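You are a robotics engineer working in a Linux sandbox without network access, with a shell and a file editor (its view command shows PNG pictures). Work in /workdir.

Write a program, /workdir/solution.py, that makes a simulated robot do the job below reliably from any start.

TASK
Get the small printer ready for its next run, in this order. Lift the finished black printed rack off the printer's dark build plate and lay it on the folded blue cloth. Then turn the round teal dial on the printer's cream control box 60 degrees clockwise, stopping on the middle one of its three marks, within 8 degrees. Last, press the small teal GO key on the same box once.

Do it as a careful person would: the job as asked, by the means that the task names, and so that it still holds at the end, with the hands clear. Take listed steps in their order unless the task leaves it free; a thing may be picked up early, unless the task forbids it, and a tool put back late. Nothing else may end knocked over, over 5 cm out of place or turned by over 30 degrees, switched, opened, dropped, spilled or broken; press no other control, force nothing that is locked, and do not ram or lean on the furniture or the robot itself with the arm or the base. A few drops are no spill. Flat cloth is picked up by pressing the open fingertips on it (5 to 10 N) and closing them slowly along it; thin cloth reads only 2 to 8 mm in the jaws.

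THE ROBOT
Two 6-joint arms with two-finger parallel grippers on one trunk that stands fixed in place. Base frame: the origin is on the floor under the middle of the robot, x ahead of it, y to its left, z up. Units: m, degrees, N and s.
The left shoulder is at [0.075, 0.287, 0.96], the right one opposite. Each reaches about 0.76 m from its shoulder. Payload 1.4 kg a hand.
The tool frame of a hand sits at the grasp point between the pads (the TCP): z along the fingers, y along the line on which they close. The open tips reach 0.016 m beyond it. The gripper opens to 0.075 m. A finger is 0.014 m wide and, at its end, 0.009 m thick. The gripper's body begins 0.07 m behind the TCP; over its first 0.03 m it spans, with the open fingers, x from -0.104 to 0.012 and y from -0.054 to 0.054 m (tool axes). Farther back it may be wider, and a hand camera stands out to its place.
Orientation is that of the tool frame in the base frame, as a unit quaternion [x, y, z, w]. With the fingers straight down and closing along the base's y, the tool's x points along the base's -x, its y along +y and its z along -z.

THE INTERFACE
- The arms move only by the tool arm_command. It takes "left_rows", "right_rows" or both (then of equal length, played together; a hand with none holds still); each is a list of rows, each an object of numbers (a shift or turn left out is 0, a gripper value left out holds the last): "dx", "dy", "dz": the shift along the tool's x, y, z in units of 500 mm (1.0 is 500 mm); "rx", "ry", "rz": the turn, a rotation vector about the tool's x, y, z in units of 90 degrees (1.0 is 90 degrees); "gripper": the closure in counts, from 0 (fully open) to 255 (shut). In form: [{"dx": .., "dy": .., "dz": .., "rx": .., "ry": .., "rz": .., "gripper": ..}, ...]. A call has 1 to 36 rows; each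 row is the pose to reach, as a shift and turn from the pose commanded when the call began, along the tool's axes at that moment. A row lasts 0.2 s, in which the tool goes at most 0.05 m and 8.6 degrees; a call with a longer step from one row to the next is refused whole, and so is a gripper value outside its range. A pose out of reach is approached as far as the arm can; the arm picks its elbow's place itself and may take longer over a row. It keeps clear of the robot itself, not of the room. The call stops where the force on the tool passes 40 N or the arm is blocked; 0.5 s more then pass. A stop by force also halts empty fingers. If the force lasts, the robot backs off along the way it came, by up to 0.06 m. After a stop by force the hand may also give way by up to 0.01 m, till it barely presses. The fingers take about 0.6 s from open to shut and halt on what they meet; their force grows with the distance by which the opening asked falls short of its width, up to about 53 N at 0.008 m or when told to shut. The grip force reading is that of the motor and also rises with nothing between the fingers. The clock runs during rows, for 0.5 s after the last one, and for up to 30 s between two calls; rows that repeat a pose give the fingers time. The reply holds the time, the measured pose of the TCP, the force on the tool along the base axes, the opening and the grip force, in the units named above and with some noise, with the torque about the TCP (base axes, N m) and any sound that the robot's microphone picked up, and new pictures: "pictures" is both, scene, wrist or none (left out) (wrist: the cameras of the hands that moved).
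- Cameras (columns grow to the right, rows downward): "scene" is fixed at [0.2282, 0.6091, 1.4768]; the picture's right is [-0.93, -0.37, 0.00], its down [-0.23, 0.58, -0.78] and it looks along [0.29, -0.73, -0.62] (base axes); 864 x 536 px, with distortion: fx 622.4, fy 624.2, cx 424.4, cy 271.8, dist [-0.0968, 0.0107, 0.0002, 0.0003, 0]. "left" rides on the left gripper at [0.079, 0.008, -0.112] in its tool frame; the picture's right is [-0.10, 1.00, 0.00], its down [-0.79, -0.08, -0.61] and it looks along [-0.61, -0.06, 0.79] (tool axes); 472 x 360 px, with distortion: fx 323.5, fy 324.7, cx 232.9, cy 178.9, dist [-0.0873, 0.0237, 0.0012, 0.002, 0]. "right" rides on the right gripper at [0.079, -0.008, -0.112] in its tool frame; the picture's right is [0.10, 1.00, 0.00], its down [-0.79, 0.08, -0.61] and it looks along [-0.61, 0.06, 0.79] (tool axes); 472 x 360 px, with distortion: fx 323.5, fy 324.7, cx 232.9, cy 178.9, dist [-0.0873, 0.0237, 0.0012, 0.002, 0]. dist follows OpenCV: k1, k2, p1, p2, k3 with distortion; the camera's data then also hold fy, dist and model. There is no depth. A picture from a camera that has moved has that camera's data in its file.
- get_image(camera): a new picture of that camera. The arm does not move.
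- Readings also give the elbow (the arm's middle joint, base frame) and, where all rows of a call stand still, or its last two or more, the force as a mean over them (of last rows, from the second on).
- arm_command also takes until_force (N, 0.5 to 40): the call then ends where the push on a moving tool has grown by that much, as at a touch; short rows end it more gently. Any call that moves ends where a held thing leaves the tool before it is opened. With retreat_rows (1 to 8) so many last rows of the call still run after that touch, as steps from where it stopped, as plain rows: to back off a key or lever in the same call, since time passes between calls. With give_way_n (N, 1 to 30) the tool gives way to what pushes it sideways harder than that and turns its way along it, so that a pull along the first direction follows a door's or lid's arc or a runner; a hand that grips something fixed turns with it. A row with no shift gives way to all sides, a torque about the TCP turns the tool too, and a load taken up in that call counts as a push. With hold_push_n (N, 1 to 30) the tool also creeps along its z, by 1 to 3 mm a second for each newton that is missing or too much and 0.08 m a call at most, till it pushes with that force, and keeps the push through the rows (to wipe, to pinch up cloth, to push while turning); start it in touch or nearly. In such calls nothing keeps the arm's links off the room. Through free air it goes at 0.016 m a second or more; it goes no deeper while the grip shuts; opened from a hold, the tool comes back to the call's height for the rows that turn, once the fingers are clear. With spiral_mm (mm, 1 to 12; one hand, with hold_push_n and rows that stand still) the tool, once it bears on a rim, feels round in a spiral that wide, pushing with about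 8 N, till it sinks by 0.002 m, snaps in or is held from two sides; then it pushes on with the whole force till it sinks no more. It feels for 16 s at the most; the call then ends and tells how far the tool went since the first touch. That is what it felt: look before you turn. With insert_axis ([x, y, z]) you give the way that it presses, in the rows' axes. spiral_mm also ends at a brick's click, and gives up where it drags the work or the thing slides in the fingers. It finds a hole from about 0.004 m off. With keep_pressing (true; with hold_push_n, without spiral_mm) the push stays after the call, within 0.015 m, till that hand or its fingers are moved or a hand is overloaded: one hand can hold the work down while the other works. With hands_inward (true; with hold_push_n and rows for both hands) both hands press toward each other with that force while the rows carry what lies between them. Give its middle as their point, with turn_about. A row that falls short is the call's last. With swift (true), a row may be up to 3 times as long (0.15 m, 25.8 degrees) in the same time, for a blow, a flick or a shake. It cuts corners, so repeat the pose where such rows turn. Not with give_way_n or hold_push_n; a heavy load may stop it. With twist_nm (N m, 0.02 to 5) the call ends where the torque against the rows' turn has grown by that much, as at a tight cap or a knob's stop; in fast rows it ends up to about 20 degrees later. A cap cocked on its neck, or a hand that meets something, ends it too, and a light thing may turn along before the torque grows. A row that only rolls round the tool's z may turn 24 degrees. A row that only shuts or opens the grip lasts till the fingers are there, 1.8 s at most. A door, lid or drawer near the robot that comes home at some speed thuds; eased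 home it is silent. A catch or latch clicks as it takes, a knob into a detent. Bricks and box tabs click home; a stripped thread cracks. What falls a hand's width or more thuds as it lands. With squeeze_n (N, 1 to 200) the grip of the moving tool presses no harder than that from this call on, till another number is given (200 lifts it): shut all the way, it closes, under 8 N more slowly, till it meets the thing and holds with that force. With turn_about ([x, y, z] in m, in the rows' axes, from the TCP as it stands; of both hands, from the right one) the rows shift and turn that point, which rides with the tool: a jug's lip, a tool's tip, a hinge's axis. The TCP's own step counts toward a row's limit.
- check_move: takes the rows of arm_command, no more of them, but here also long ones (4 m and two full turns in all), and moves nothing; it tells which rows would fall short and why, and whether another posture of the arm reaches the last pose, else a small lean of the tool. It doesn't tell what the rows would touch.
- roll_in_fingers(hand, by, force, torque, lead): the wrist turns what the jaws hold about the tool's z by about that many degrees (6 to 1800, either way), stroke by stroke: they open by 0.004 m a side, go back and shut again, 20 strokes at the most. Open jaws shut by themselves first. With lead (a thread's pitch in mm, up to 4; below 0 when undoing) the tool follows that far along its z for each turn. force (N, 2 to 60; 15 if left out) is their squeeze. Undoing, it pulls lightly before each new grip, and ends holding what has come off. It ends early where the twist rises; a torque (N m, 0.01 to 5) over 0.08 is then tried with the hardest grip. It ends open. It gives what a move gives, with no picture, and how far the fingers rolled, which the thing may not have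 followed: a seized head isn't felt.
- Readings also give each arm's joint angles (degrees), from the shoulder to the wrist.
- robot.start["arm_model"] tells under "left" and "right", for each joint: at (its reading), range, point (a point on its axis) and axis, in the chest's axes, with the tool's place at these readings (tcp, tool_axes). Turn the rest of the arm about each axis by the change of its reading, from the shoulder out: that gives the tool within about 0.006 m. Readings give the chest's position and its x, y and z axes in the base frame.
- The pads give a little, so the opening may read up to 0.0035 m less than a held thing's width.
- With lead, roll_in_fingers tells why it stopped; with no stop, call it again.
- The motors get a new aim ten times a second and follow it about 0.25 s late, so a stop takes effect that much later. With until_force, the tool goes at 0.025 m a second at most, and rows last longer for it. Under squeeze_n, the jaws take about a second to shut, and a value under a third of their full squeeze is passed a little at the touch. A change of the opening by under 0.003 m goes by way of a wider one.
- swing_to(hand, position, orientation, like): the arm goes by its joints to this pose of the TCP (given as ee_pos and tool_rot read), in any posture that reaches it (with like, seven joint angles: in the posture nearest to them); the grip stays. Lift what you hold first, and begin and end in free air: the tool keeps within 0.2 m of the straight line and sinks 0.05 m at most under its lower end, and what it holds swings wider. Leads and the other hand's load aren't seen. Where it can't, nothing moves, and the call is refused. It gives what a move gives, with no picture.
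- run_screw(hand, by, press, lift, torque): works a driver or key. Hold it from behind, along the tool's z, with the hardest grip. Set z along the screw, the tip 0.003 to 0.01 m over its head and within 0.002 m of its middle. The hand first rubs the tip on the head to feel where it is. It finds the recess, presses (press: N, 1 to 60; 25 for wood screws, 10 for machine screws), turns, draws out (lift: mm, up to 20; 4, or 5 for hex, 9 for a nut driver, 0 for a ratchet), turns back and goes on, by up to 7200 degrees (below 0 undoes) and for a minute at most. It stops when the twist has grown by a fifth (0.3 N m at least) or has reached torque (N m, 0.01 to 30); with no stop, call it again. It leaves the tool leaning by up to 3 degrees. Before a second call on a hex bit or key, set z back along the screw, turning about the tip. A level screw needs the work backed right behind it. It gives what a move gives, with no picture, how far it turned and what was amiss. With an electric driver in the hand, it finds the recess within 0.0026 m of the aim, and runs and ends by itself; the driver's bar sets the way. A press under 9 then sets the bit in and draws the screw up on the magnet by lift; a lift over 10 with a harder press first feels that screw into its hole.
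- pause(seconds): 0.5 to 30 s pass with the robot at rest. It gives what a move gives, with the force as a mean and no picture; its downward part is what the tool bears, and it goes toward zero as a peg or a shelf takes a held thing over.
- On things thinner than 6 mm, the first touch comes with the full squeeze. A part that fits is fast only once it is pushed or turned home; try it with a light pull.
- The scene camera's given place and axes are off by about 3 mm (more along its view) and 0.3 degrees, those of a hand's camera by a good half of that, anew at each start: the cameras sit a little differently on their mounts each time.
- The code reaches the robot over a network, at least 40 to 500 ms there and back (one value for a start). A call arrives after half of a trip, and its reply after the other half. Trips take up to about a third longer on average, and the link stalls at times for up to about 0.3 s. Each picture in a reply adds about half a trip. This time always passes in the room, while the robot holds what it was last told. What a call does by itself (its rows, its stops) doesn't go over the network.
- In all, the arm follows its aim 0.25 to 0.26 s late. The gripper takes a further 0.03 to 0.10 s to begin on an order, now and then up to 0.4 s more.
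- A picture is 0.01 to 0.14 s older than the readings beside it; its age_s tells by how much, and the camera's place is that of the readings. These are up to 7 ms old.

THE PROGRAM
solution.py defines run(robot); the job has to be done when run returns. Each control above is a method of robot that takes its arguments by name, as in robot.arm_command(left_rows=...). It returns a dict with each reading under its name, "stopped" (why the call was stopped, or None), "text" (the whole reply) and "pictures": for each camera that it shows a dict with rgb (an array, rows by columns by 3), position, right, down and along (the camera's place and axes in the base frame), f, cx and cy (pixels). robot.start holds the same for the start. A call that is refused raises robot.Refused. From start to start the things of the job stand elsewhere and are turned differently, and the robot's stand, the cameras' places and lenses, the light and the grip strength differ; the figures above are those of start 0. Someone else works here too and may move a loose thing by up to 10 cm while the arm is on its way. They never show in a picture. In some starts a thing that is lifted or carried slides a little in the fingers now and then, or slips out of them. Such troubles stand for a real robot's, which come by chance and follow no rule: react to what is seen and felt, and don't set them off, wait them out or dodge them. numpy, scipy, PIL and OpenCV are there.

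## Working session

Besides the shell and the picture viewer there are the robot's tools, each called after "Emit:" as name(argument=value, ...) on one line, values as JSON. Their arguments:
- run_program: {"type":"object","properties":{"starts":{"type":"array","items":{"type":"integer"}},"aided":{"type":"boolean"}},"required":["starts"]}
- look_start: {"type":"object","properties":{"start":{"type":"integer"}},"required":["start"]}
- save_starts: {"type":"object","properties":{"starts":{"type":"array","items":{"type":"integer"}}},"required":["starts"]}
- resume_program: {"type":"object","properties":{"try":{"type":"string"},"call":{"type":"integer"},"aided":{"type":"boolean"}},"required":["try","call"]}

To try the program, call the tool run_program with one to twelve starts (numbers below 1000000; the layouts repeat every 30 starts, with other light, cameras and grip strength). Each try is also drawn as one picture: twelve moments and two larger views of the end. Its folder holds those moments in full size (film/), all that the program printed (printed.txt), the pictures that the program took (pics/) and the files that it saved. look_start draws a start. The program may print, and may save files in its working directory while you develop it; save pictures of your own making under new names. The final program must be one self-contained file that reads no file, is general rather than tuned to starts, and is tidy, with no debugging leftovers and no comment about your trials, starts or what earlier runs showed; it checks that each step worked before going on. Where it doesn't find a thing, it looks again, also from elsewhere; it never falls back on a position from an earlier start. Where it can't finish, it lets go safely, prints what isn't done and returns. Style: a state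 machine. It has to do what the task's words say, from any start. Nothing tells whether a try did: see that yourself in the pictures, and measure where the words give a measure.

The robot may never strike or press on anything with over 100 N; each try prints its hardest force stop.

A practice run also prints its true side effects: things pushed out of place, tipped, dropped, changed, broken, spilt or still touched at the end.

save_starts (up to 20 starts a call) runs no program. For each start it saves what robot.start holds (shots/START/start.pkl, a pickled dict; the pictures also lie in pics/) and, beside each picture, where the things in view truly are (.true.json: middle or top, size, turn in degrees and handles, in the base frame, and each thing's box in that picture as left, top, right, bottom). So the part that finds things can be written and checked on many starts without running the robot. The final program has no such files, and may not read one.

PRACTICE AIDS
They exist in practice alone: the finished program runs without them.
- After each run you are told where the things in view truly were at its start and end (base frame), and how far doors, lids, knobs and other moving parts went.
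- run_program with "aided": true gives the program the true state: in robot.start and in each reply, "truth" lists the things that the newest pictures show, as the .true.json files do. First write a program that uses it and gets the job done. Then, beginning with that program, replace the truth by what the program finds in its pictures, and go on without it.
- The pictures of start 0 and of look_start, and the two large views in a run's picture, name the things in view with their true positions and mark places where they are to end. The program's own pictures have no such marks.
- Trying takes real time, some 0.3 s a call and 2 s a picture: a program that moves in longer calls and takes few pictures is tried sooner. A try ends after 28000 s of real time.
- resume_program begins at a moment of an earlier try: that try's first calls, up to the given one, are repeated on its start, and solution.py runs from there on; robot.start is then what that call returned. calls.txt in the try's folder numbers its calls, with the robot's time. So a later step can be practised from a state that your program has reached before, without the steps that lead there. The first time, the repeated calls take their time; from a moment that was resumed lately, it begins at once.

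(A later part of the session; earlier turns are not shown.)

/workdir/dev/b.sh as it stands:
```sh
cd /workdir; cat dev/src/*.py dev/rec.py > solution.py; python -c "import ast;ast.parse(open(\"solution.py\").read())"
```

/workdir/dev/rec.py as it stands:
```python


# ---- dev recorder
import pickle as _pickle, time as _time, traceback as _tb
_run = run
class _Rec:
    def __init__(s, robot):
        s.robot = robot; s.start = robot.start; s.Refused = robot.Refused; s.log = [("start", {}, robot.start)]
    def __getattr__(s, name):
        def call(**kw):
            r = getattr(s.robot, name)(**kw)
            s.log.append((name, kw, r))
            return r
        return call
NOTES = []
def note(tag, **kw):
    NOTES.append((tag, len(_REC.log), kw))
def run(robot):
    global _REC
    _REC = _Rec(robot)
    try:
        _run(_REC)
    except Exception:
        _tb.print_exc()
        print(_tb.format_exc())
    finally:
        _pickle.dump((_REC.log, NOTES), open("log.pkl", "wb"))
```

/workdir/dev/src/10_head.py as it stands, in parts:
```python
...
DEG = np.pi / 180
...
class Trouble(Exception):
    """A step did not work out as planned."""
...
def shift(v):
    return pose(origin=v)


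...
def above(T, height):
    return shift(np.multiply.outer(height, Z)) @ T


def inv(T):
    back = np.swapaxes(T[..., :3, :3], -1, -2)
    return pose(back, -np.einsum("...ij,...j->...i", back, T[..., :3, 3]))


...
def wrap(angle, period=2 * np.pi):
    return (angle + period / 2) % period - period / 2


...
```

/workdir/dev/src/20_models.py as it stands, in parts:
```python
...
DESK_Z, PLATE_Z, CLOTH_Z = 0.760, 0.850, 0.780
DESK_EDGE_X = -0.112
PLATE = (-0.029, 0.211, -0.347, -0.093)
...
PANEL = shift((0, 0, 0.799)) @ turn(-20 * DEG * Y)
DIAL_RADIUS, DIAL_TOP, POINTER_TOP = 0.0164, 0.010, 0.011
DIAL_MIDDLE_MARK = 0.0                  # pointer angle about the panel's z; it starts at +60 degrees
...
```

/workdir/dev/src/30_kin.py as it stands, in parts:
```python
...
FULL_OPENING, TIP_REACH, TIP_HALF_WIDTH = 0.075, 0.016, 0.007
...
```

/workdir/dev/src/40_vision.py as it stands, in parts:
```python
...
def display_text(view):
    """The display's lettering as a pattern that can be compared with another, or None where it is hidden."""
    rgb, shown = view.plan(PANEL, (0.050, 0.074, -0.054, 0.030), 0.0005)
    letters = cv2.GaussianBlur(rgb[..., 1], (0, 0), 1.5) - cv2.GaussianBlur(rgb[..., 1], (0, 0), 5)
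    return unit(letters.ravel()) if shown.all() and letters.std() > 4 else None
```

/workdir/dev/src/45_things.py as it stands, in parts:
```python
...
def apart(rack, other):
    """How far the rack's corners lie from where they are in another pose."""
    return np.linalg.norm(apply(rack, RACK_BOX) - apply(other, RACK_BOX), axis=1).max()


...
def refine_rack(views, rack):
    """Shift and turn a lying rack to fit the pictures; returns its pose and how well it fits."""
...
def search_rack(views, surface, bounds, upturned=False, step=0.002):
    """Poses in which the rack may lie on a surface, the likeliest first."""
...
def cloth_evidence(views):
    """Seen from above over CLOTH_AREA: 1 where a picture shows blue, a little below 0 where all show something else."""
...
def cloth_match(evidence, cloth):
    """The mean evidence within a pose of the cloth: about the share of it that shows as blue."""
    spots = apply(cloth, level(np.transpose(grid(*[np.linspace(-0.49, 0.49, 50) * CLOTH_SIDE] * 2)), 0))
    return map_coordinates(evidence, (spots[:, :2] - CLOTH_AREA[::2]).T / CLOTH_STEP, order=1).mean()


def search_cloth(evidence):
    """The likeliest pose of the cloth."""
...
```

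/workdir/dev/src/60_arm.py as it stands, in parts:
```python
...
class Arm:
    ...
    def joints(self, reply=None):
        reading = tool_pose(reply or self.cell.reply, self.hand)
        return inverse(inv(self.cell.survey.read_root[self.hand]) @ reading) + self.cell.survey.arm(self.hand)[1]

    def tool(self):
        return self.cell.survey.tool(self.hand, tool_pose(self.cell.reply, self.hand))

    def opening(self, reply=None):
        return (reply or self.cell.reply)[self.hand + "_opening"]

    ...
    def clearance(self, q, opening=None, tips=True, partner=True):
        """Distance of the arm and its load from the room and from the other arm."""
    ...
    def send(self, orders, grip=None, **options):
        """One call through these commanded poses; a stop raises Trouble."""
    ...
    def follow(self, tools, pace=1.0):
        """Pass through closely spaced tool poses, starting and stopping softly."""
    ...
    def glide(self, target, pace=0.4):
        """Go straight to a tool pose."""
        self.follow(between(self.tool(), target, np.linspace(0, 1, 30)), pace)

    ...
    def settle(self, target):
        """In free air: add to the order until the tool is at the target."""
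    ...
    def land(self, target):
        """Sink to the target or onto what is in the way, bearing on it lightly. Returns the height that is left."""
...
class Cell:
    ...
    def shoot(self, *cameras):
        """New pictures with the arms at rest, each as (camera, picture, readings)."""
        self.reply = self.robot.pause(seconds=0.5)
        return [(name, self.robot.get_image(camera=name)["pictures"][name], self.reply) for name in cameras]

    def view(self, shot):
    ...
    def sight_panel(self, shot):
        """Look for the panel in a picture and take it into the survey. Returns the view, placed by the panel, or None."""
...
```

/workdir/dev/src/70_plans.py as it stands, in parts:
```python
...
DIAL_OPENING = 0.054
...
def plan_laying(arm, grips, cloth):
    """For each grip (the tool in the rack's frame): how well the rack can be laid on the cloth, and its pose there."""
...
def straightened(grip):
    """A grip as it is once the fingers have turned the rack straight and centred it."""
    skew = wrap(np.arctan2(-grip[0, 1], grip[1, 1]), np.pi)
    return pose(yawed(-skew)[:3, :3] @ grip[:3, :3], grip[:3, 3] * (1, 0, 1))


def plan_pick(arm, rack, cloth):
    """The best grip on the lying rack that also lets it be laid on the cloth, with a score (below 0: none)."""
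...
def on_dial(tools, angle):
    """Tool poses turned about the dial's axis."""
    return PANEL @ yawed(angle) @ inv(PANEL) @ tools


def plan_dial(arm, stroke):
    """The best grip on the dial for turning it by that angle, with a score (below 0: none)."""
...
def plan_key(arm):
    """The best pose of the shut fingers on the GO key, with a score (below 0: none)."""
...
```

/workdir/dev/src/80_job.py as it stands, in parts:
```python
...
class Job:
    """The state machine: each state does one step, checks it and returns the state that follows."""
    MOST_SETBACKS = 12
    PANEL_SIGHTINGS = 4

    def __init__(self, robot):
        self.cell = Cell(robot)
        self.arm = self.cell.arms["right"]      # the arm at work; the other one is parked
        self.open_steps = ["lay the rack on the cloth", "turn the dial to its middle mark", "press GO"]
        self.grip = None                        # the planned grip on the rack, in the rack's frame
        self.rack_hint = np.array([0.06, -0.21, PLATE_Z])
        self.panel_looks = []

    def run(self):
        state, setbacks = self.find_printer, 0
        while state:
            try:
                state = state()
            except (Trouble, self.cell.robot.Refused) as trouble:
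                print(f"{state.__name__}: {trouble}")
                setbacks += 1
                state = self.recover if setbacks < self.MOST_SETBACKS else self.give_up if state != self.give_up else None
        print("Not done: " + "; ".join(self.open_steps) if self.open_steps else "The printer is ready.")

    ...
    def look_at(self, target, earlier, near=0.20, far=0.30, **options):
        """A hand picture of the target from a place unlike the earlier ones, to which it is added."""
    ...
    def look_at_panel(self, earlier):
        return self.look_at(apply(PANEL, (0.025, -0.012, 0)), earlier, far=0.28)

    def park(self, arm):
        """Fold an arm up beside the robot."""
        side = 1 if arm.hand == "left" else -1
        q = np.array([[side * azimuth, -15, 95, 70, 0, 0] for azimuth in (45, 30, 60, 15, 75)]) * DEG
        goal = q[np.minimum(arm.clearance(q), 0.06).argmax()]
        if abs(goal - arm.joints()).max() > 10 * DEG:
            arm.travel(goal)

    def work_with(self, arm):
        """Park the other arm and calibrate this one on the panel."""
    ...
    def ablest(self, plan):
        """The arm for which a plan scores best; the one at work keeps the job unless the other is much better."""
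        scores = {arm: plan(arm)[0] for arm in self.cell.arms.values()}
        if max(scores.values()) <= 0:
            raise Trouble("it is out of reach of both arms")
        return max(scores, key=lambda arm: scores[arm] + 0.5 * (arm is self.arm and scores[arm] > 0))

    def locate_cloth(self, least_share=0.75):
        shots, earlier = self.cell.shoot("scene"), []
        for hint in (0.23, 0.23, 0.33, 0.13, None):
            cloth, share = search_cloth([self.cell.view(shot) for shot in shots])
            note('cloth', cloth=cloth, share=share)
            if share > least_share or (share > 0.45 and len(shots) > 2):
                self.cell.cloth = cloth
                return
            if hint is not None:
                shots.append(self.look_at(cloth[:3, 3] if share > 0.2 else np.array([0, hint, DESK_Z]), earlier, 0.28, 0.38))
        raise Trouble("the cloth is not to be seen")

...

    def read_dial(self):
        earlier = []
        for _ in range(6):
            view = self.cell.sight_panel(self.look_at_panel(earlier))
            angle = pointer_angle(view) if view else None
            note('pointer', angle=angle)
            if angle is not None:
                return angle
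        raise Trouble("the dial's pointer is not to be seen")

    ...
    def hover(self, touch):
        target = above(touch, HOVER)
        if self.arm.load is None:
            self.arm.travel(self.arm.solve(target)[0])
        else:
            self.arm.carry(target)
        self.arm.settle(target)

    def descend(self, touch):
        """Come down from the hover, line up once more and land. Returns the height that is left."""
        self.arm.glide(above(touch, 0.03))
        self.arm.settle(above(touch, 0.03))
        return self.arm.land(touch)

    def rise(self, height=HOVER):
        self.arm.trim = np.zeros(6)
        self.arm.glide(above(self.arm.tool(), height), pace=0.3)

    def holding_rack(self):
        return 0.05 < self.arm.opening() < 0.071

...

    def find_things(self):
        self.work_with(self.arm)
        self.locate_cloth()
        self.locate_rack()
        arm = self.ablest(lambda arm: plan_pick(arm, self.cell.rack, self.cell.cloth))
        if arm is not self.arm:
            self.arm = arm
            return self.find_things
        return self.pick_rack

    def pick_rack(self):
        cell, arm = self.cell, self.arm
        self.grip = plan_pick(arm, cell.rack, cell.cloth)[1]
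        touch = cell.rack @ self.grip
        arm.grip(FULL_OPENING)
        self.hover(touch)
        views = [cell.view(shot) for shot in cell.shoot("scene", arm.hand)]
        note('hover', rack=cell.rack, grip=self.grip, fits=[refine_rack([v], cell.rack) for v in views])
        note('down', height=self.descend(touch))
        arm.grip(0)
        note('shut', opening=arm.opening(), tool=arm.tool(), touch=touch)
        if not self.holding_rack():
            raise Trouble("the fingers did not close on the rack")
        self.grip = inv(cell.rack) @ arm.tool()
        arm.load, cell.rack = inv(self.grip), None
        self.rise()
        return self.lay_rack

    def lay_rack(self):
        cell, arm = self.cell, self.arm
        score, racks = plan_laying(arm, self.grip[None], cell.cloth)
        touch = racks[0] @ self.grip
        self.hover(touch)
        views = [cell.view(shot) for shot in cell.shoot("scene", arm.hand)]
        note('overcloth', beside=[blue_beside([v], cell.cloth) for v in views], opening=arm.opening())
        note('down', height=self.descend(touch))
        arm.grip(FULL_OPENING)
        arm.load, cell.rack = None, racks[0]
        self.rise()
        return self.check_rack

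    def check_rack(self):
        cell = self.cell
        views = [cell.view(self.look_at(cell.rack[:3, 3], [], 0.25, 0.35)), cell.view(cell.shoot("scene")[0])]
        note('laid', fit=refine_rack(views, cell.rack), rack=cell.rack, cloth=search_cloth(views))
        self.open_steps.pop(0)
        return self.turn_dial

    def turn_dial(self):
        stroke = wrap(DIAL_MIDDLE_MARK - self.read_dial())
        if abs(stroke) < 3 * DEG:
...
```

```bash
cd /workdir; python - <<'E'
p='dev/src/80_job.py'; s=open(p).read()
old=s[s.index("    def locate_cloth("):s.index("    def read_dial(")]
new='''    def locate_cloth(self):
        cell, earlier = self.cell, []
        shots = cell.shoot("scene")
        for y in (0.23, 0.23, 0.33, 0.13, None):
            evidence = cloth_evidence([cell.view(shot) for shot in shots])
            cloth = search_cloth(evidence)
            match = cloth_match(evidence, cloth)
            note('cloth', cloth=cloth, match=match)
            if match > (0.72 if len(shots) < 3 else 0.35):
                cell.cloth = cloth
                return
            if y is not None:
                shots.append(self.look_at(cloth[:3, 3] if match > 0.15 else np.array([0, y, DESK_Z]), earlier, 0.28, 0.38))
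        raise Trouble("the cloth is not to be seen")

    def likeliest_rack(self, views, guesses=()):
        """The rack's pose by these pictures, and how well it fits them."""
        fits = [refine_rack(views, rack) for rack in [*guesses, *search_rack(views, shift(PLATE_Z * Z), PLATE)]]
        if max(fit for _, fit in fits) < 0.55:
            surfaces = [(shift(DESK_Z * Z), (DESK_EDGE_X, 0.16, -0.1, 0.5)), (PANEL, (-0.05, 0.1, -0.08, 0.06)),
                        (self.cell.cloth, (-0.1, 0.1, -0.1, 0.1))]
            fits += [refine_rack(views, rack) for surface in surfaces for rack in search_rack(views, *surface)]
        note('racks', fits=sorted(fits, key=lambda fit: -fit[1])[:3])
        return max(fits, key=lambda fit: fit[1])

    def locate_rack(self):
        cell, earlier = self.cell, []
        views = [cell.view(shot) for shot in cell.shoot("scene")]
        rack, fit = self.likeliest_rack(views)
        for _ in range(6):
            before = rack
            views = views[-2:] + [cell.view(self.look_at(rack[:3, 3] if fit > 0.5 else self.rack_hint, earlier, 0.22, 0.32))]
            rack, fit = self.likeliest_rack(views, [before])
            if fit > 0.5 and len(earlier) > 1 and apart(rack, before) < 0.008:
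                cell.rack = rack
                return
        raise Trouble("the rack is not to be seen")

'''
s=s.replace(old,new)
old=s[s.index("    def descend("):s.index("    def rise(")]
new='''    def line_up(self, touch):
        """From the hover down to just above the thing."""
        self.arm.glide(above(touch, 0.03))
        self.arm.settle(above(touch, 0.03))

'''
s=s.replace(old,new)
old=s[s.index("    def pick_rack("):]
new='''    def pick_rack(self):
        cell, arm = self.cell, self.arm
        grip = plan_pick(arm, cell.rack, cell.cloth)[1]
        touch = cell.rack @ grip
        arm.grip(FULL_OPENING)
        self.hover(touch)
        self.line_up(touch)
        views = [cell.view(shot) for shot in cell.shoot("scene", arm.hand)]
        note('hover', rack=cell.rack, grip=grip, fits=[refine_rack([v], cell.rack) for v in views])
        rack, fit = self.likeliest_rack(views, [cell.rack])
        if fit < 0.35 or apart(rack, cell.rack) > 0.02:
            raise Trouble("the rack is no longer where it was")
        height = arm.land(touch)
        note('down', height=height)
        if height > 0.012:
            raise Trouble("the fingers did not get down beside the rack")
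        arm.grip(0)
        note('shut', opening=arm.opening(), tool=arm.tool(), touch=touch)
        if not self.holding_rack():
            raise Trouble("the fingers did not close on the rack")
        arm.load, cell.rack = inv(straightened(inv(cell.rack) @ arm.tool())), None
        self.rise()
        return self.lay_rack

    def lay_rack(self):
        cell, arm = self.cell, self.arm
        if not self.holding_rack():
            raise Trouble("the rack has slipped out")
        score, racks = plan_laying(arm, inv(arm.load)[None], cell.cloth)
        touch = racks[0] @ inv(arm.load)
        self.hover(touch)
        evidence = cloth_evidence([cell.view(shot) for shot in cell.shoot("scene", arm.hand)])
        best = search_cloth(evidence)
        note('overcloth', here=cloth_match(evidence, cell.cloth), best=best, there=cloth_match(evidence, best), opening=arm.opening())
        if cloth_match(evidence, best) > cloth_match(evidence, cell.cloth) + 0.08:
            self.locate_cloth()
            return self.lay_rack
        self.line_up(touch)
        note('down', height=arm.land(touch), opening=arm.opening())
        arm.grip(FULL_OPENING)
        arm.load, cell.rack = None, racks[0]
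        self.rise()
        return self.check_rack

    def check_rack(self):
        cell = self.cell
        views = [cell.view(self.look_at(cell.rack[:3, 3], [], 0.25, 0.35)), cell.view(cell.shoot("scene")[0])]
        evidence = cloth_evidence(views)
        cloth = search_cloth(evidence)
        rack, fit = refine_rack(views, cell.rack)
        note('laid', fit=fit, rack=rack, cloth=cloth, match=cloth_match(evidence, cloth))
        if fit < 0.5 or np.linalg.norm((rack - cloth)[:2, 3]) > 0.04:
            raise Trouble("the rack does not lie on the cloth")
        self.open_steps.pop(0)
        self.resume = self.turn_dial
        return self.turn_dial

    def turn_dial(self):
        stroke = wrap(DIAL_MIDDLE_MARK - self.read_dial())
        if abs(stroke) < 3 * DEG:
            self.open_steps.pop(0)
            self.resume = self.press_go
            return self.press_go
        self.work_with(self.ablest(lambda arm: plan_dial(arm, stroke)))
        arm = self.arm
        touch = plan_dial(arm, stroke)[1]
        arm.grip(DIAL_OPENING)
        self.hover(touch)
        self.line_up(touch)
        note('down', height=arm.land(touch))
        arm.grip(0)
        note('shut', opening=arm.opening(), tool=arm.tool(), touch=touch)
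        if abs(arm.opening() - 2 * DIAL_RADIUS) > 0.006:
            raise Trouble("the fingers did not close on the dial")
        arm.follow(on_dial(touch, np.linspace(0, stroke, 40)), pace=0.5)
        arm.grip(DIAL_OPENING)
        self.rise()
        arm.grip(FULL_OPENING)
        return self.turn_dial

    def press_go(self):
        self.work_with(self.ablest(plan_key))
        arm = self.arm
        before = display_text(self.cell.sight_panel(self.look_at_panel([])))
        touch = plan_key(arm)[1]
        arm.grip(0)
        self.hover(touch)
        self.line_up(touch)
        arm.glide(above(touch, 0.008), pace=0.2)
        arm.settle(above(touch, 0.008))
        for k in range(8):
            arm.send(above(arm.order, np.array([-0.003, -0.006])))
            if "click" in str(self.cell.reply.get("heard")):
                break
        note('press', k=k, tool=arm.tool(), touch=touch)
        self.rise()
        arm.grip(FULL_OPENING)
        after = display_text(self.cell.sight_panel(self.look_at_panel([])))
        note('display', same=None if before is None or after is None else before @ after)
        self.open_steps.pop(0)
        self.resume = self.clear_away
        return self.clear_away

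    def clear_away(self):
        self.park(self.arm)

    def recover(self):
        """Get the hand free and take up the open step again."""
        cell, arm = self.cell, self.arm
        cell.reply = cell.robot.pause(seconds=1)
        if arm.load is not None and self.holding_rack():
            self.rise(0.03)
            return self.lay_rack
        if arm.load is not None:
            self.rack_hint, arm.load = (arm.tool() @ arm.load)[:3, 3] * (1, 1, 0) + 0.8 * Z, None
        elif cell.rack is not None:
            self.rack_hint = cell.rack[:3, 3]
        if arm.opening() > 0.01:
            arm.grip(min(arm.opening() + 0.02, FULL_OPENING))
        if arm.clearance(arm.joints()) < 0.025:
            self.rise()
        arm.grip(FULL_OPENING)
        return self.resume

    def give_up(self):
        return None


def run(robot):
    Job(robot).run()
'''
s=s.replace(old,new)
s=s.replace('''        self.grip = None                        # the planned grip on the rack, in the rack's frame
''','''        self.resume = self.find_printer         # the state to go on with after a setback
''').replace('''        self.panel_looks = []
''','').replace('''    def find_things(self):
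''','''    def find_things(self):
        self.resume = self.find_things
''').replace("MOST_SETBACKS = 12","MOST_SETBACKS = 3").replace('''print(f"{state.__name__}: {trouble}")''','''print(f"{state.__name__}: {trouble}")
                note('trouble', text=str(trouble))''')
open(p,'w').write(s)
E
sh dev/b.sh
```

```text
(no output)
```

Emit:
run_program(starts=[4,5,6,7,8,9])

```text
start 4: the program ran to its end; ended at 238 s after 121 calls; force stops 0; side effects: none; picture: runs/012_start4/film.png
truly, at the start (base frame, m): printed tool rack middle [0.755, -0.134, 0.86], turned 45.0 degrees; folded cleaning cloth middle [0.404, 0.096, 0.77], turned -49.0 degrees; small printer dial middle [0.57, -0.053, 0.803], turned to 0.0 degrees (shut 0.0, open 120.0); go key middle [0.597, -0.094, 0.794], slid to -0.0 (shut 0.0, open 0.002); usb stick middle [0.403, 0.354, 0.764], turned -25.0 degrees; brass nozzle middle [0.454, 0.405, 0.769], turned -45.0 degrees; printed enclosure middle [0.385, 0.485, 0.771], turned -45.0 degrees; nozzle dish middle [0.463, 0.414, 0.767], turned 45.0 degrees; art brush middle [0.246, 0.501, 0.765], turned -43.0 degrees; brass nozzle middle [0.471, 0.422, 0.769], turned -45.0 degrees; crimson pla spool middle [0.59, 0.308, 0.81], turned -25.0 degrees; printed plaque middle [0.302, 0.564, 0.767], turned -45.0 degrees; dryer dial middle [0.404, 0.563, 0.784], turned to 0.0 degrees (shut 0.0, open 120.0); printed sensor case middle [0.509, 0.488, 0.768], turned -54.0 degrees; small printer type key middle [0.62, -0.074, 0.805], slid to -0.0 (shut 0.0, open 0.002); glue stick middle [0.534, 0.569, 0.808], turned -45.0 degrees
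truly, at the end (base frame, m): printed tool rack middle [0.414, 0.096, 0.79], turned 74.0 degrees; folded cleaning cloth middle [0.404, 0.096, 0.77], turned -49.0 degrees; small printer dial middle [0.57, -0.053, 0.803], turned to 58.2 degrees (shut 0.0, open 120.0); go key middle [0.597, -0.094, 0.794], slid to -0.0 (shut 0.0, open 0.002); art brush middle [0.246, 0.501, 0.765], turned -43.0 degrees; printed plaque middle [0.302, 0.564, 0.767], turned -45.0 degrees; printed enclosure middle [0.385, 0.485, 0.771], turned -45.0 degrees; dryer dial middle [0.404, 0.563, 0.784], turned to 0.0 degrees (shut 0.0, open 120.0); usb stick middle [0.403, 0.354, 0.764], turned -25.0 degrees; brass nozzle middle [0.454, 0.405, 0.769], turned -45.0 degrees; nozzle dish middle [0.463, 0.414, 0.767], turned 45.0 degrees; brass nozzle middle [0.471, 0.422, 0.769], turned -45.0 degrees; dryer lid middle [0.442, 0.712, 0.884], turned to -0.0 degrees (shut 0.0, open 95.0); printed sensor case middle [0.509, 0.488, 0.768], turned -54.0 degrees; glue stick middle [0.534, 0.569, 0.808], turned -45.0 degrees; filament dryer middle [0.448, 0.718, 0.796], turned -45.0 degrees
truly, parts that move: small printer dial turns from 0 (shut) to 120 (open) degrees: 0 at the start, 0 to 58.2 on the way, 58.2 at the end; go key slides from 0 (shut) to 2 (open) mm: -0 at the start, -0 to 1.9 on the way, -0 at the end; dryer dial turns from 0 (shut) to 120 (open) degrees: 0 at the start, 0 to 0 on the way, 0 at the end; small printer type key slides from 0 (shut) to 2 (open) mm: -0 at the start, -0 to -0 on the way, -0 at the end; dryer lid turns from 0 (shut) to 95 (open) degrees: -0 at the start, -0 to -0 on the way, -0 at the end; small printer bed slides from 0 (shut) to 170 (open) mm: 0 at the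 start, 0 to 0 on the way, 0 at the end; small printer head slides from -15 (shut) to 210 (open) mm: 0 at the start, 0 to 0 on the way, 0 at the end; small printer power switch turns from -12 (shut) to 12 (open) degrees: 12 at the start, 12 to 12 on the way, 12 at the end
pick_rack: the rack is no longer where it was
The printer is ready.

start 5: the program ran to its end; ended at 267 s after 135 calls; force stops 0; side effects: none; picture: runs/012_start5/film.png
truly, at the start (base frame, m): printed tool rack middle [0.71, -0.1, 0.86], turned -38.0 degrees; folded cleaning cloth middle [0.399, 0.171, 0.77], turned -178.0 degrees; small printer dial middle [0.57, 0.017, 0.803], turned to 0.0 degrees (shut 0.0, open 120.0); go key middle [0.597, -0.023, 0.794], slid to -0.0 (shut 0.0, open 0.002); usb stick middle [0.403, 0.424, 0.764], turned -25.0 degrees; small printer feed tube middle [0.691, 0.158, 1.117]; small printer type key middle [0.62, -0.003, 0.805], slid to -0.0 (shut 0.0, open 0.002); crimson pla spool middle [0.59, 0.379, 0.81], turned -25.0 degrees; brass nozzle middle [0.454, 0.475, 0.769], turned -45.0 degrees
truly, at the end (base frame, m): printed tool rack middle [0.396, 0.166, 0.79], turned 40.0 degrees; folded cleaning cloth middle [0.399, 0.171, 0.77], turned -178.0 degrees; small printer dial middle [0.57, 0.017, 0.803], turned to 58.8 degrees (shut 0.0, open 120.0); go key middle [0.597, -0.023, 0.794], slid to -0.0 (shut 0.0, open 0.002); art brush middle [0.246, 0.571, 0.765], turned -43.0 degrees; marker pen middle [0.251, 0.605, 0.769], turned -48.0 degrees; printed enclosure middle [0.385, 0.555, 0.771], turned -45.0 degrees; usb stick middle [0.403, 0.424, 0.764], turned -25.0 degrees; printed plaque middle [0.302, 0.634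, 0.767], turned -45.0 degrees; dryer dial middle [0.404, 0.634, 0.784], turned to 0.0 degrees (shut 0.0, open 120.0); filler tin lid middle [0.164, 0.681, 0.762], turned -20.0 degrees; nozzle dish middle [0.463, 0.485, 0.767], turned 45.0 degrees; dryer start key middle [0.365, 0.683, 0.786], slid to -0.0 (shut 0.0, open 0.002); filler tin middle [0.233, 0.707, 0.771], turned -45.0 degrees; bench scale tare button middle [0.109, 0.738, 0.779], slid to -0.0 (shut 0.0, open 0.002); printed sensor case middle [0.509, 0.559, 0.768], turned -54.0 degrees
truly, parts that move: small printer dial turns from 0 (shut) to 120 (open) degrees: 0 at the start, 0 to 58.8 on the way, 58.8 at the end; go key slides from 0 (shut) to 2 (open) mm: -0 at the start, -0 to 2 on the way, -0 at the end; small printer type key slides from 0 (shut) to 2 (open) mm: -0 at the start, -0 to -0 on the way, -0 at the end; dryer dial turns from 0 (shut) to 120 (open) degrees: 0 at the start, 0 to 0 on the way, 0 at the end; dryer start key slides from 0 (shut) to 2 (open) mm: -0 at the start, -0 to -0 on the way, -0 at the end; small printer bed slides from 0 (shut) to 170 (open) mm: 0 at the start, 0 to 0.5 on the way, 0.5 at the end; small printer head slides from -15 (shut) to 210 (open) mm: 0 at the start, 0 to 0 on the way, 0 at the end; small printer beam slides from -80 (shut) to 80 (open) mm: 0 at the start, 0 to 0 on the way, 0 at the end
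solution.py:549: RuntimeWarning: invalid value encountered in divide
  normals = -runs ** 2 / (abs(runs) + 1e-9) / abs(runs).sum()
The printer is ready.

start 6: the program ran to its end; ended at 271 s after 148 calls; force stops 0; side effects: none; picture: runs/012_start6/film.png
truly, at the start (base frame, m): printed tool rack middle [0.7, -0.168, 0.86], turned 132.0 degrees; folded cleaning cloth middle [0.412, 0.069, 0.77], turned 126.0 degrees; small printer dial middle [0.57, -0.053, 0.803], turned to 0.0 degrees (shut 0.0, open 120.0); go key middle [0.597, -0.094, 0.794], slid to -0.0 (shut 0.0, open 0.002); usb stick middle [0.403, 0.354, 0.764], turned -25.0 degrees; printed enclosure middle [0.385, 0.485, 0.771], turned -45.0 degrees; nozzle dish middle [0.463, 0.414, 0.767], turned 45.0 degrees; brass nozzle middle [0.471, 0.422, 0.769], turned -45.0 degrees; art brush middle [0.246, 0.501, 0.765], turned -43.0 degrees; marker pen middle [0.251, 0.534, 0.769], turned -48.0 degrees; crimson pla spool middle [0.59, 0.308, 0.81], turned -25.0 degrees; printed plaque middle [0.302, 0.564, 0.767], turned -45.0 degrees; dryer dial middle [0.404, 0.563, 0.784], turned to 0.0 degrees (shut 0.0, open 120.0); small printer spool turntable middle [0.59, 0.308, 0.778], turned to -0.0 degrees (shut 0.0, open 360.0); printed sensor case middle [0.509, 0.488, 0.768], turned -54.0 degrees; dryer start key middle [0.365, 0.612, 0.786], slid to -0.0 (shut 0.0, open 0.002)
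truly, at the end (base frame, m): printed tool rack middle [0.409, 0.068, 0.79], turned 172.0 degrees; folded cleaning cloth middle [0.412, 0.069, 0.77], turned 126.0 degrees; small printer dial middle [0.57, -0.053, 0.803], turned to 59.5 degrees (shut 0.0, open 120.0); go key middle [0.597, -0.094, 0.794], slid to -0.0 (shut 0.0, open 0.002); art brush middle [0.246, 0.501, 0.765], turned -43.0 degrees; marker pen middle [0.251, 0.534, 0.769], turned -48.0 degrees; printed plaque middle [0.302, 0.564, 0.767], turned -45.0 degrees; printed enclosure middle [0.385, 0.485, 0.771], turned -45.0 degrees; filler tin lid middle [0.165, 0.61, 0.762], turned -20.0 degrees; filler tin middle [0.233, 0.636, 0.771], turned -45.0 degrees; dryer dial middle [0.404, 0.563, 0.784], turned to 0.0 degrees (shut 0.0, open 120.0); dryer start key middle [0.365, 0.612, 0.786], slid to -0.0 (shut 0.0, open 0.002); usb stick middle [0.403, 0.354, 0.764], turned -25.0 degrees; bench scale tare button middle [0.109, 0.668, 0.779], slid to -0.0 (shut 0.0, open 0.002); nozzle dish middle [0.463, 0.414, 0.767], turned 45.0 degrees; brass nozzle middle [0.471, 0.422, 0.769], turned -45.0 degrees
truly, parts that move: small printer dial turns from 0 (shut) to 120 (open) degrees: 0 at the start, 0 to 59.5 on the way, 59.5 at the end; go key slides from 0 (shut) to 2 (open) mm: -0 at the start, -0 to 1.6 on the way, -0 at the end; dryer dial turns from 0 (shut) to 120 (open) degrees: 0 at the start, 0 to 0 on the way, 0 at the end; small printer spool turntable turns from 0 (shut) to 360 (open) degrees: -0 at the start, -0 to -0 on the way, -0 at the end; dryer start key slides from 0 (shut) to 2 (open) mm: -0 at the start, -0 to -0 on the way, -0 at the end; bench scale tare button slides from 0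 (shut) to 2 (open) mm: -0 at the start, -0 to -0 on the way, -0 at the end; small printer type key slides from 0 (shut) to 2 (open) mm: -0 at the start, -0 to -0 on the way, -0 at the end; small printer bed slides from 0 (shut) to 170 (open) mm: 0 at the start, 0 to 0.2 on the way, 0.2 at the end
solution.py:549: RuntimeWarning: invalid value encountered in divide
  normals = -runs ** 2 / (abs(runs) + 1e-9) / abs(runs).sum()
check_rack: the rack does not lie on the cloth
The printer is ready.

start 7: the program ran to its end; ended at 194 s after 99 calls; force stops 0; side effects: none; picture: runs/012_start7/film.png
truly, at the start (base frame, m): printed tool rack middle [0.755, -0.063, 0.86], turned 45.0 degrees; folded cleaning cloth middle [0.442, 0.098, 0.77], turned 132.0 degrees; small printer dial middle [0.57, 0.017, 0.803], turned to 0.0 degrees (shut 0.0, open 120.0); go key middle [0.597, -0.023, 0.794], slid to -0.0 (shut 0.0, open 0.002); small printer type key middle [0.62, -0.003, 0.805], slid to -0.0 (shut 0.0, open 0.002); small printer feed tube middle [0.691, 0.158, 1.117]
truly, at the end (base frame, m): printed tool rack middle [0.44, 0.094, 0.79], turned 90.0 degrees; folded cleaning cloth middle [0.442, 0.098, 0.77], turned 132.0 degrees; small printer dial middle [0.57, 0.017, 0.803], turned to 59.1 degrees (shut 0.0, open 120.0); go key middle [0.597, -0.023, 0.794], slid to -0.0 (shut 0.0, open 0.002); art brush middle [0.246, 0.571, 0.765], turned -43.0 degrees; marker pen middle [0.251, 0.605, 0.769], turned -48.0 degrees; printed enclosure middle [0.385, 0.555, 0.771], turned -45.0 degrees; usb stick middle [0.403, 0.424, 0.764], turned -25.0 degrees; printed plaque middle [0.302, 0.634, 0.767], turned -45.0 degrees; filler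 tin lid middle [0.164, 0.681, 0.762], turned -20.0 degrees; dryer dial middle [0.404, 0.634, 0.784], turned to 0.0 degrees (shut 0.0, open 120.0); nozzle dish middle [0.463, 0.485, 0.767], turned 45.0 degrees; filler tin middle [0.233, 0.707, 0.771], turned -45.0 degrees; dryer start key middle [0.365, 0.683, 0.786], slid to -0.0 (shut 0.0, open 0.002); bench scale tare button middle [0.109, 0.738, 0.779], slid to -0.0 (shut 0.0, open 0.002); dryer lid middle [0.442, 0.782, 0.884], turned to -0.0 degrees (shut 0.0, open 95.0)
truly, parts that move: small printer dial turns from 0 (shut) to 120 (open) degrees: 0 at the start, 0 to 59.1 on the way, 59.1 at the end; go key slides from 0 (shut) to 2 (open) mm: -0 at the start, -0 to 1.6 on the way, -0 at the end; small printer type key slides from 0 (shut) to 2 (open) mm: -0 at the start, -0 to -0 on the way, -0 at the end; dryer dial turns from 0 (shut) to 120 (open) degrees: 0 at the start, 0 to 0 on the way, 0 at the end; dryer start key slides from 0 (shut) to 2 (open) mm: -0 at the start, -0 to -0 on the way, -0 at the end; bench scale tare button slides from 0 (shut) to 2 (open) mm: -0 at the start, -0 to -0 on the way, -0 at the end; dryer lid turns from 0 (shut) to 95 (open) degrees: -0 at the start, -0 to -0 on the way, -0 at the end; small printer bed slides from 0 (shut) to 170 (open) mm: 0 at the start, 0 to 0 on the way, 0 at the end
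solution.py:549: RuntimeWarning: invalid value encountered in divide
  normals = -runs ** 2 / (abs(runs) + 1e-9) / abs(runs).sum()
The printer is ready.

start 8: the program ran to its end; ended at 179 s after 98 calls; force stops 0; side effects: none; picture: runs/012_start8/film.png
truly, at the start (base frame, m): printed tool rack middle [0.688, -0.208, 0.86], turned 139.0 degrees; folded cleaning cloth middle [0.395, 0.039, 0.77], turned 76.0 degrees; small printer dial middle [0.535, -0.089, 0.803], turned to 0.0 degrees (shut 0.0, open 120.0); go key middle [0.562, -0.129, 0.794], slid to -0.0 (shut 0.0, open 0.002); usb stick middle [0.368, 0.318, 0.764], turned -25.0 degrees; brass nozzle middle [0.419, 0.369, 0.769], turned -45.0 degrees; printed enclosure middle [0.35, 0.449, 0.771], turned -45.0 degrees; nozzle dish middle [0.428, 0.378, 0.767], turned 45.0 degrees; brass nozzle middle [0.436, 0.386, 0.769], turned -45.0 degrees; art brush middle [0.211, 0.465, 0.765], turned -43.0 degrees; crimson pla spool middle [0.555, 0.272, 0.81], turned -25.0 degrees; marker pen middle [0.216, 0.499, 0.769], turned -48.0 degrees; dryer dial middle [0.369, 0.528, 0.784], turned to 0.0 degrees (shut 0.0, open 120.0); printed sensor case middle [0.474, 0.453, 0.768], turned -54.0 degrees; printed plaque middle [0.267, 0.528, 0.767], turned -45.0 degrees; dryer start key middle [0.33, 0.577, 0.786], slid to -0.0 (shut 0.0, open 0.002)
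truly, at the end (base frame, m): printed tool rack middle [0.396, 0.039, 0.79], turned -157.0 degrees; folded cleaning cloth middle [0.395, 0.039, 0.77], turned 76.0 degrees; small printer dial middle [0.535, -0.089, 0.803], turned to 60.1 degrees (shut 0.0, open 120.0); go key middle [0.562, -0.129, 0.794], slid to -0.0 (shut 0.0, open 0.002); marker pen middle [0.216, 0.499, 0.769], turned -48.0 degrees; art brush middle [0.211, 0.465, 0.765], turned -43.0 degrees; printed plaque middle [0.267, 0.528, 0.767], turned -45.0 degrees; printed enclosure middle [0.35, 0.449, 0.771], turned -45.0 degrees; dryer start key middle [0.33, 0.577, 0.786], slid to -0.0 (shut 0.0, open 0.002); filler tin middle [0.198, 0.601, 0.771], turned -45.0 degrees; dryer dial middle [0.369, 0.528, 0.784], turned to 0.0 degrees (shut 0.0, open 120.0); filler tin lid middle [0.129, 0.575, 0.762], turned -20.0 degrees; dryer lid middle [0.407, 0.676, 0.884], turned to -0.0 degrees (shut 0.0, open 95.0); usb stick middle [0.368, 0.318, 0.764], turned -25.0 degrees; bench scale tare button middle [0.074, 0.632, 0.779], slid to -0.0 (shut 0.0, open 0.002); brass nozzle middle [0.419, 0.369, 0.769], turned -45.0 degrees
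truly, parts that move: small printer dial turns from 0 (shut) to 120 (open) degrees: 0 at the start, 0 to 60.1 on the way, 60.1 at the end; go key slides from 0 (shut) to 2 (open) mm: -0 at the start, -0 to 2 on the way, -0 at the end; dryer dial turns from 0 (shut) to 120 (open) degrees: 0 at the start, 0 to 0 on the way, 0 at the end; dryer start key slides from 0 (shut) to 2 (open) mm: -0 at the start, -0 to -0 on the way, -0 at the end; dryer lid turns from 0 (shut) to 95 (open) degrees: -0 at the start, -0 to -0 on the way, -0 at the end; small printer type key slides from 0 (shut) to 2 (open) mm: -0 at the start, -0 to -0 on the way, -0 at the end; small printer bed slides from 0 (shut) to 170 (open) mm: 0 at the start, 0 to 0.3 on the way, 0.3 at the end; small printer head slides from -15 (shut) to 210 (open) mm: 0 at the start, 0 to 0 on the way, 0 at the end
solution.py:549: RuntimeWarning: invalid value encountered in divide
  normals = -runs ** 2 / (abs(runs) + 1e-9) / abs(runs).sum()
The printer is ready.

start 9: the program ran to its end; ended at 180 s after 100 calls; force stops 0; side effects: none; picture: runs/012_start9/film.png
truly, at the start (base frame, m): printed tool rack middle [0.719, -0.098, 0.86], turned 45.0 degrees; folded cleaning cloth middle [0.344, 0.174, 0.77], turned -6.0 degrees; small printer dial middle [0.535, -0.018, 0.803], turned to 0.0 degrees (shut 0.0, open 120.0); go key middle [0.562, -0.059, 0.794], slid to -0.0 (shut 0.0, open 0.002); small printer type key middle [0.585, -0.039, 0.805], slid to -0.0 (shut 0.0, open 0.002); small printer feed tube middle [0.655, 0.122, 1.117]; usb stick middle [0.368, 0.389, 0.764], turned -25.0 degrees
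truly, at the end (base frame, m): printed tool rack middle [0.346, 0.176, 0.79], turned 45.0 degrees; folded cleaning cloth middle [0.344, 0.174, 0.77], turned -6.0 degrees; small printer dial middle [0.535, -0.018, 0.803], turned to 59.1 degrees (shut 0.0, open 120.0); go key middle [0.562, -0.059, 0.794], slid to -0.0 (shut 0.0, open 0.002); art brush middle [0.211, 0.536, 0.765], turned -43.0 degrees; marker pen middle [0.215, 0.569, 0.769], turned -48.0 degrees; printed enclosure middle [0.35, 0.52, 0.771], turned -45.0 degrees; printed plaque middle [0.266, 0.599, 0.767], turned -45.0 degrees; usb stick middle [0.368, 0.389, 0.764], turned -25.0 degrees; dryer dial middle [0.369, 0.598, 0.784], turned to 0.0 degrees (shut 0.0, open 120.0); dryer start key middle [0.329, 0.648, 0.786], slid to -0.0 (shut 0.0, open 0.002); filler tin middle [0.198, 0.672, 0.771], turned -45.0 degrees; filler tin lid middle [0.129, 0.646, 0.762], turned -20.0 degrees; nozzle dish middle [0.428, 0.449, 0.767], turned 45.0 degrees; printed sensor case middle [0.474, 0.523, 0.768], turned -54.0 degrees; dryer lid middle [0.407, 0.747, 0.884], turned to -0.0 degrees (shut 0.0, open 95.0)
truly, parts that move: small printer dial turns from 0 (shut) to 120 (open) degrees: 0 at the start, 0 to 59.1 on the way, 59.1 at the end; go key slides from 0 (shut) to 2 (open) mm: -0 at the start, -0 to 2 on the way, -0 at the end; small printer type key slides from 0 (shut) to 2 (open) mm: -0 at the start, -0 to -0 on the way, -0 at the end; dryer dial turns from 0 (shut) to 120 (open) degrees: 0 at the start, 0 to 0 on the way, 0 at the end; dryer start key slides from 0 (shut) to 2 (open) mm: -0 at the start, -0 to -0 on the way, -0 at the end; dryer lid turns from 0 (shut) to 95 (open) degrees: -0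 at the start, -0 to -0 on the way, -0 at the end; small printer head slides from -15 (shut) to 210 (open) mm: 0 at the start, 0 to 0 on the way, 0 at the end; small printer bed slides from 0 (shut) to 170 (open) mm: 0 at the start, 0 to 0.1 on the way, 0.1 at the end
solution.py:549: RuntimeWarning: invalid value encountered in divide
  normals = -runs ** 2 / (abs(runs) + 1e-9) / abs(runs).sum()
The printer is ready.
```

```bash
cd /workdir; ls; ls dev dev/src; wc -l dev/src/* solution.py; cat dev/b.sh; cat dev/rec.py
```

```text
dev
pics
runs
shots
solution.py
start0
dev:
b.sh
build.sh
cal1.pkl
cal1.py
cal2.pkl
cal2.py
cal3.py
cal4.py
cal5.py
cal6.pkl
cal6.py
col1.py
e1.py
e2.py
e3.py
e4.py
ex_base.py
geo1.py
geo2.py
k1.py
k2.py
kin.py
l2.py
l3.py
l5.py
lg.py
ln.py
mk.sh
ov.py
ov0.png
ov12.png
ov18.png
ov2.py
ov24.png
ov30.png
ov36.png
ov6.png
rec.py
rp.py
scams.pkl
sheet.py
src
t1.py
t2.py
t3.py
t4.py
t5.py
t6.py
track.py
truth.py
v1.py
v2.py
v3.py
v4.py
v5.py
vis0.py
x1.py
x2.py
z.png

dev/src:
10_head.py
20_models.py
30_kin.py
40_vision.py
45_things.py
50_survey.py
60_arm.py
70_plans.py
80_job.py
   112 dev/src/10_head.py
    63 dev/src/20_models.py
    96 dev/src/30_kin.py
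   223 dev/src/40_vision.py
   126 dev/src/45_things.py
    84 dev/src/50_survey.py
   261 dev/src/60_arm.py
    99 dev/src/70_plans.py
   293 dev/src/80_job.py
  1384 solution.py
  2741 total
cd /workdir; cat dev/src/*.py dev/rec.py > solution.py; python -c "import ast;ast.parse(open(\"solution.py\").read())"


# ---- dev recorder
import pickle as _pickle, time as _time, traceback as _tb
_run = run
class _Rec:
    def __init__(s, robot):
        s.robot = robot; s.start = robot.start; s.Refused = robot.Refused; s.log = [("start", {}, robot.start)]
    def __getattr__(s, name):
        def call(**kw):
            r = getattr(s.robot, name)(**kw)
            s.log.append((name, kw, r))
            return r
        return call
NOTES = []
def note(tag, **kw):
    NOTES.append((tag, len(_REC.log), kw))
def run(robot):
    global _REC
    _REC = _Rec(robot)
    try:
        _run(_REC)
    except Exception:
        _tb.print_exc()
        print(_tb.format_exc())
    finally:
        _pickle.dump((_REC.log, NOTES), open("log.pkl", "wb"))
```

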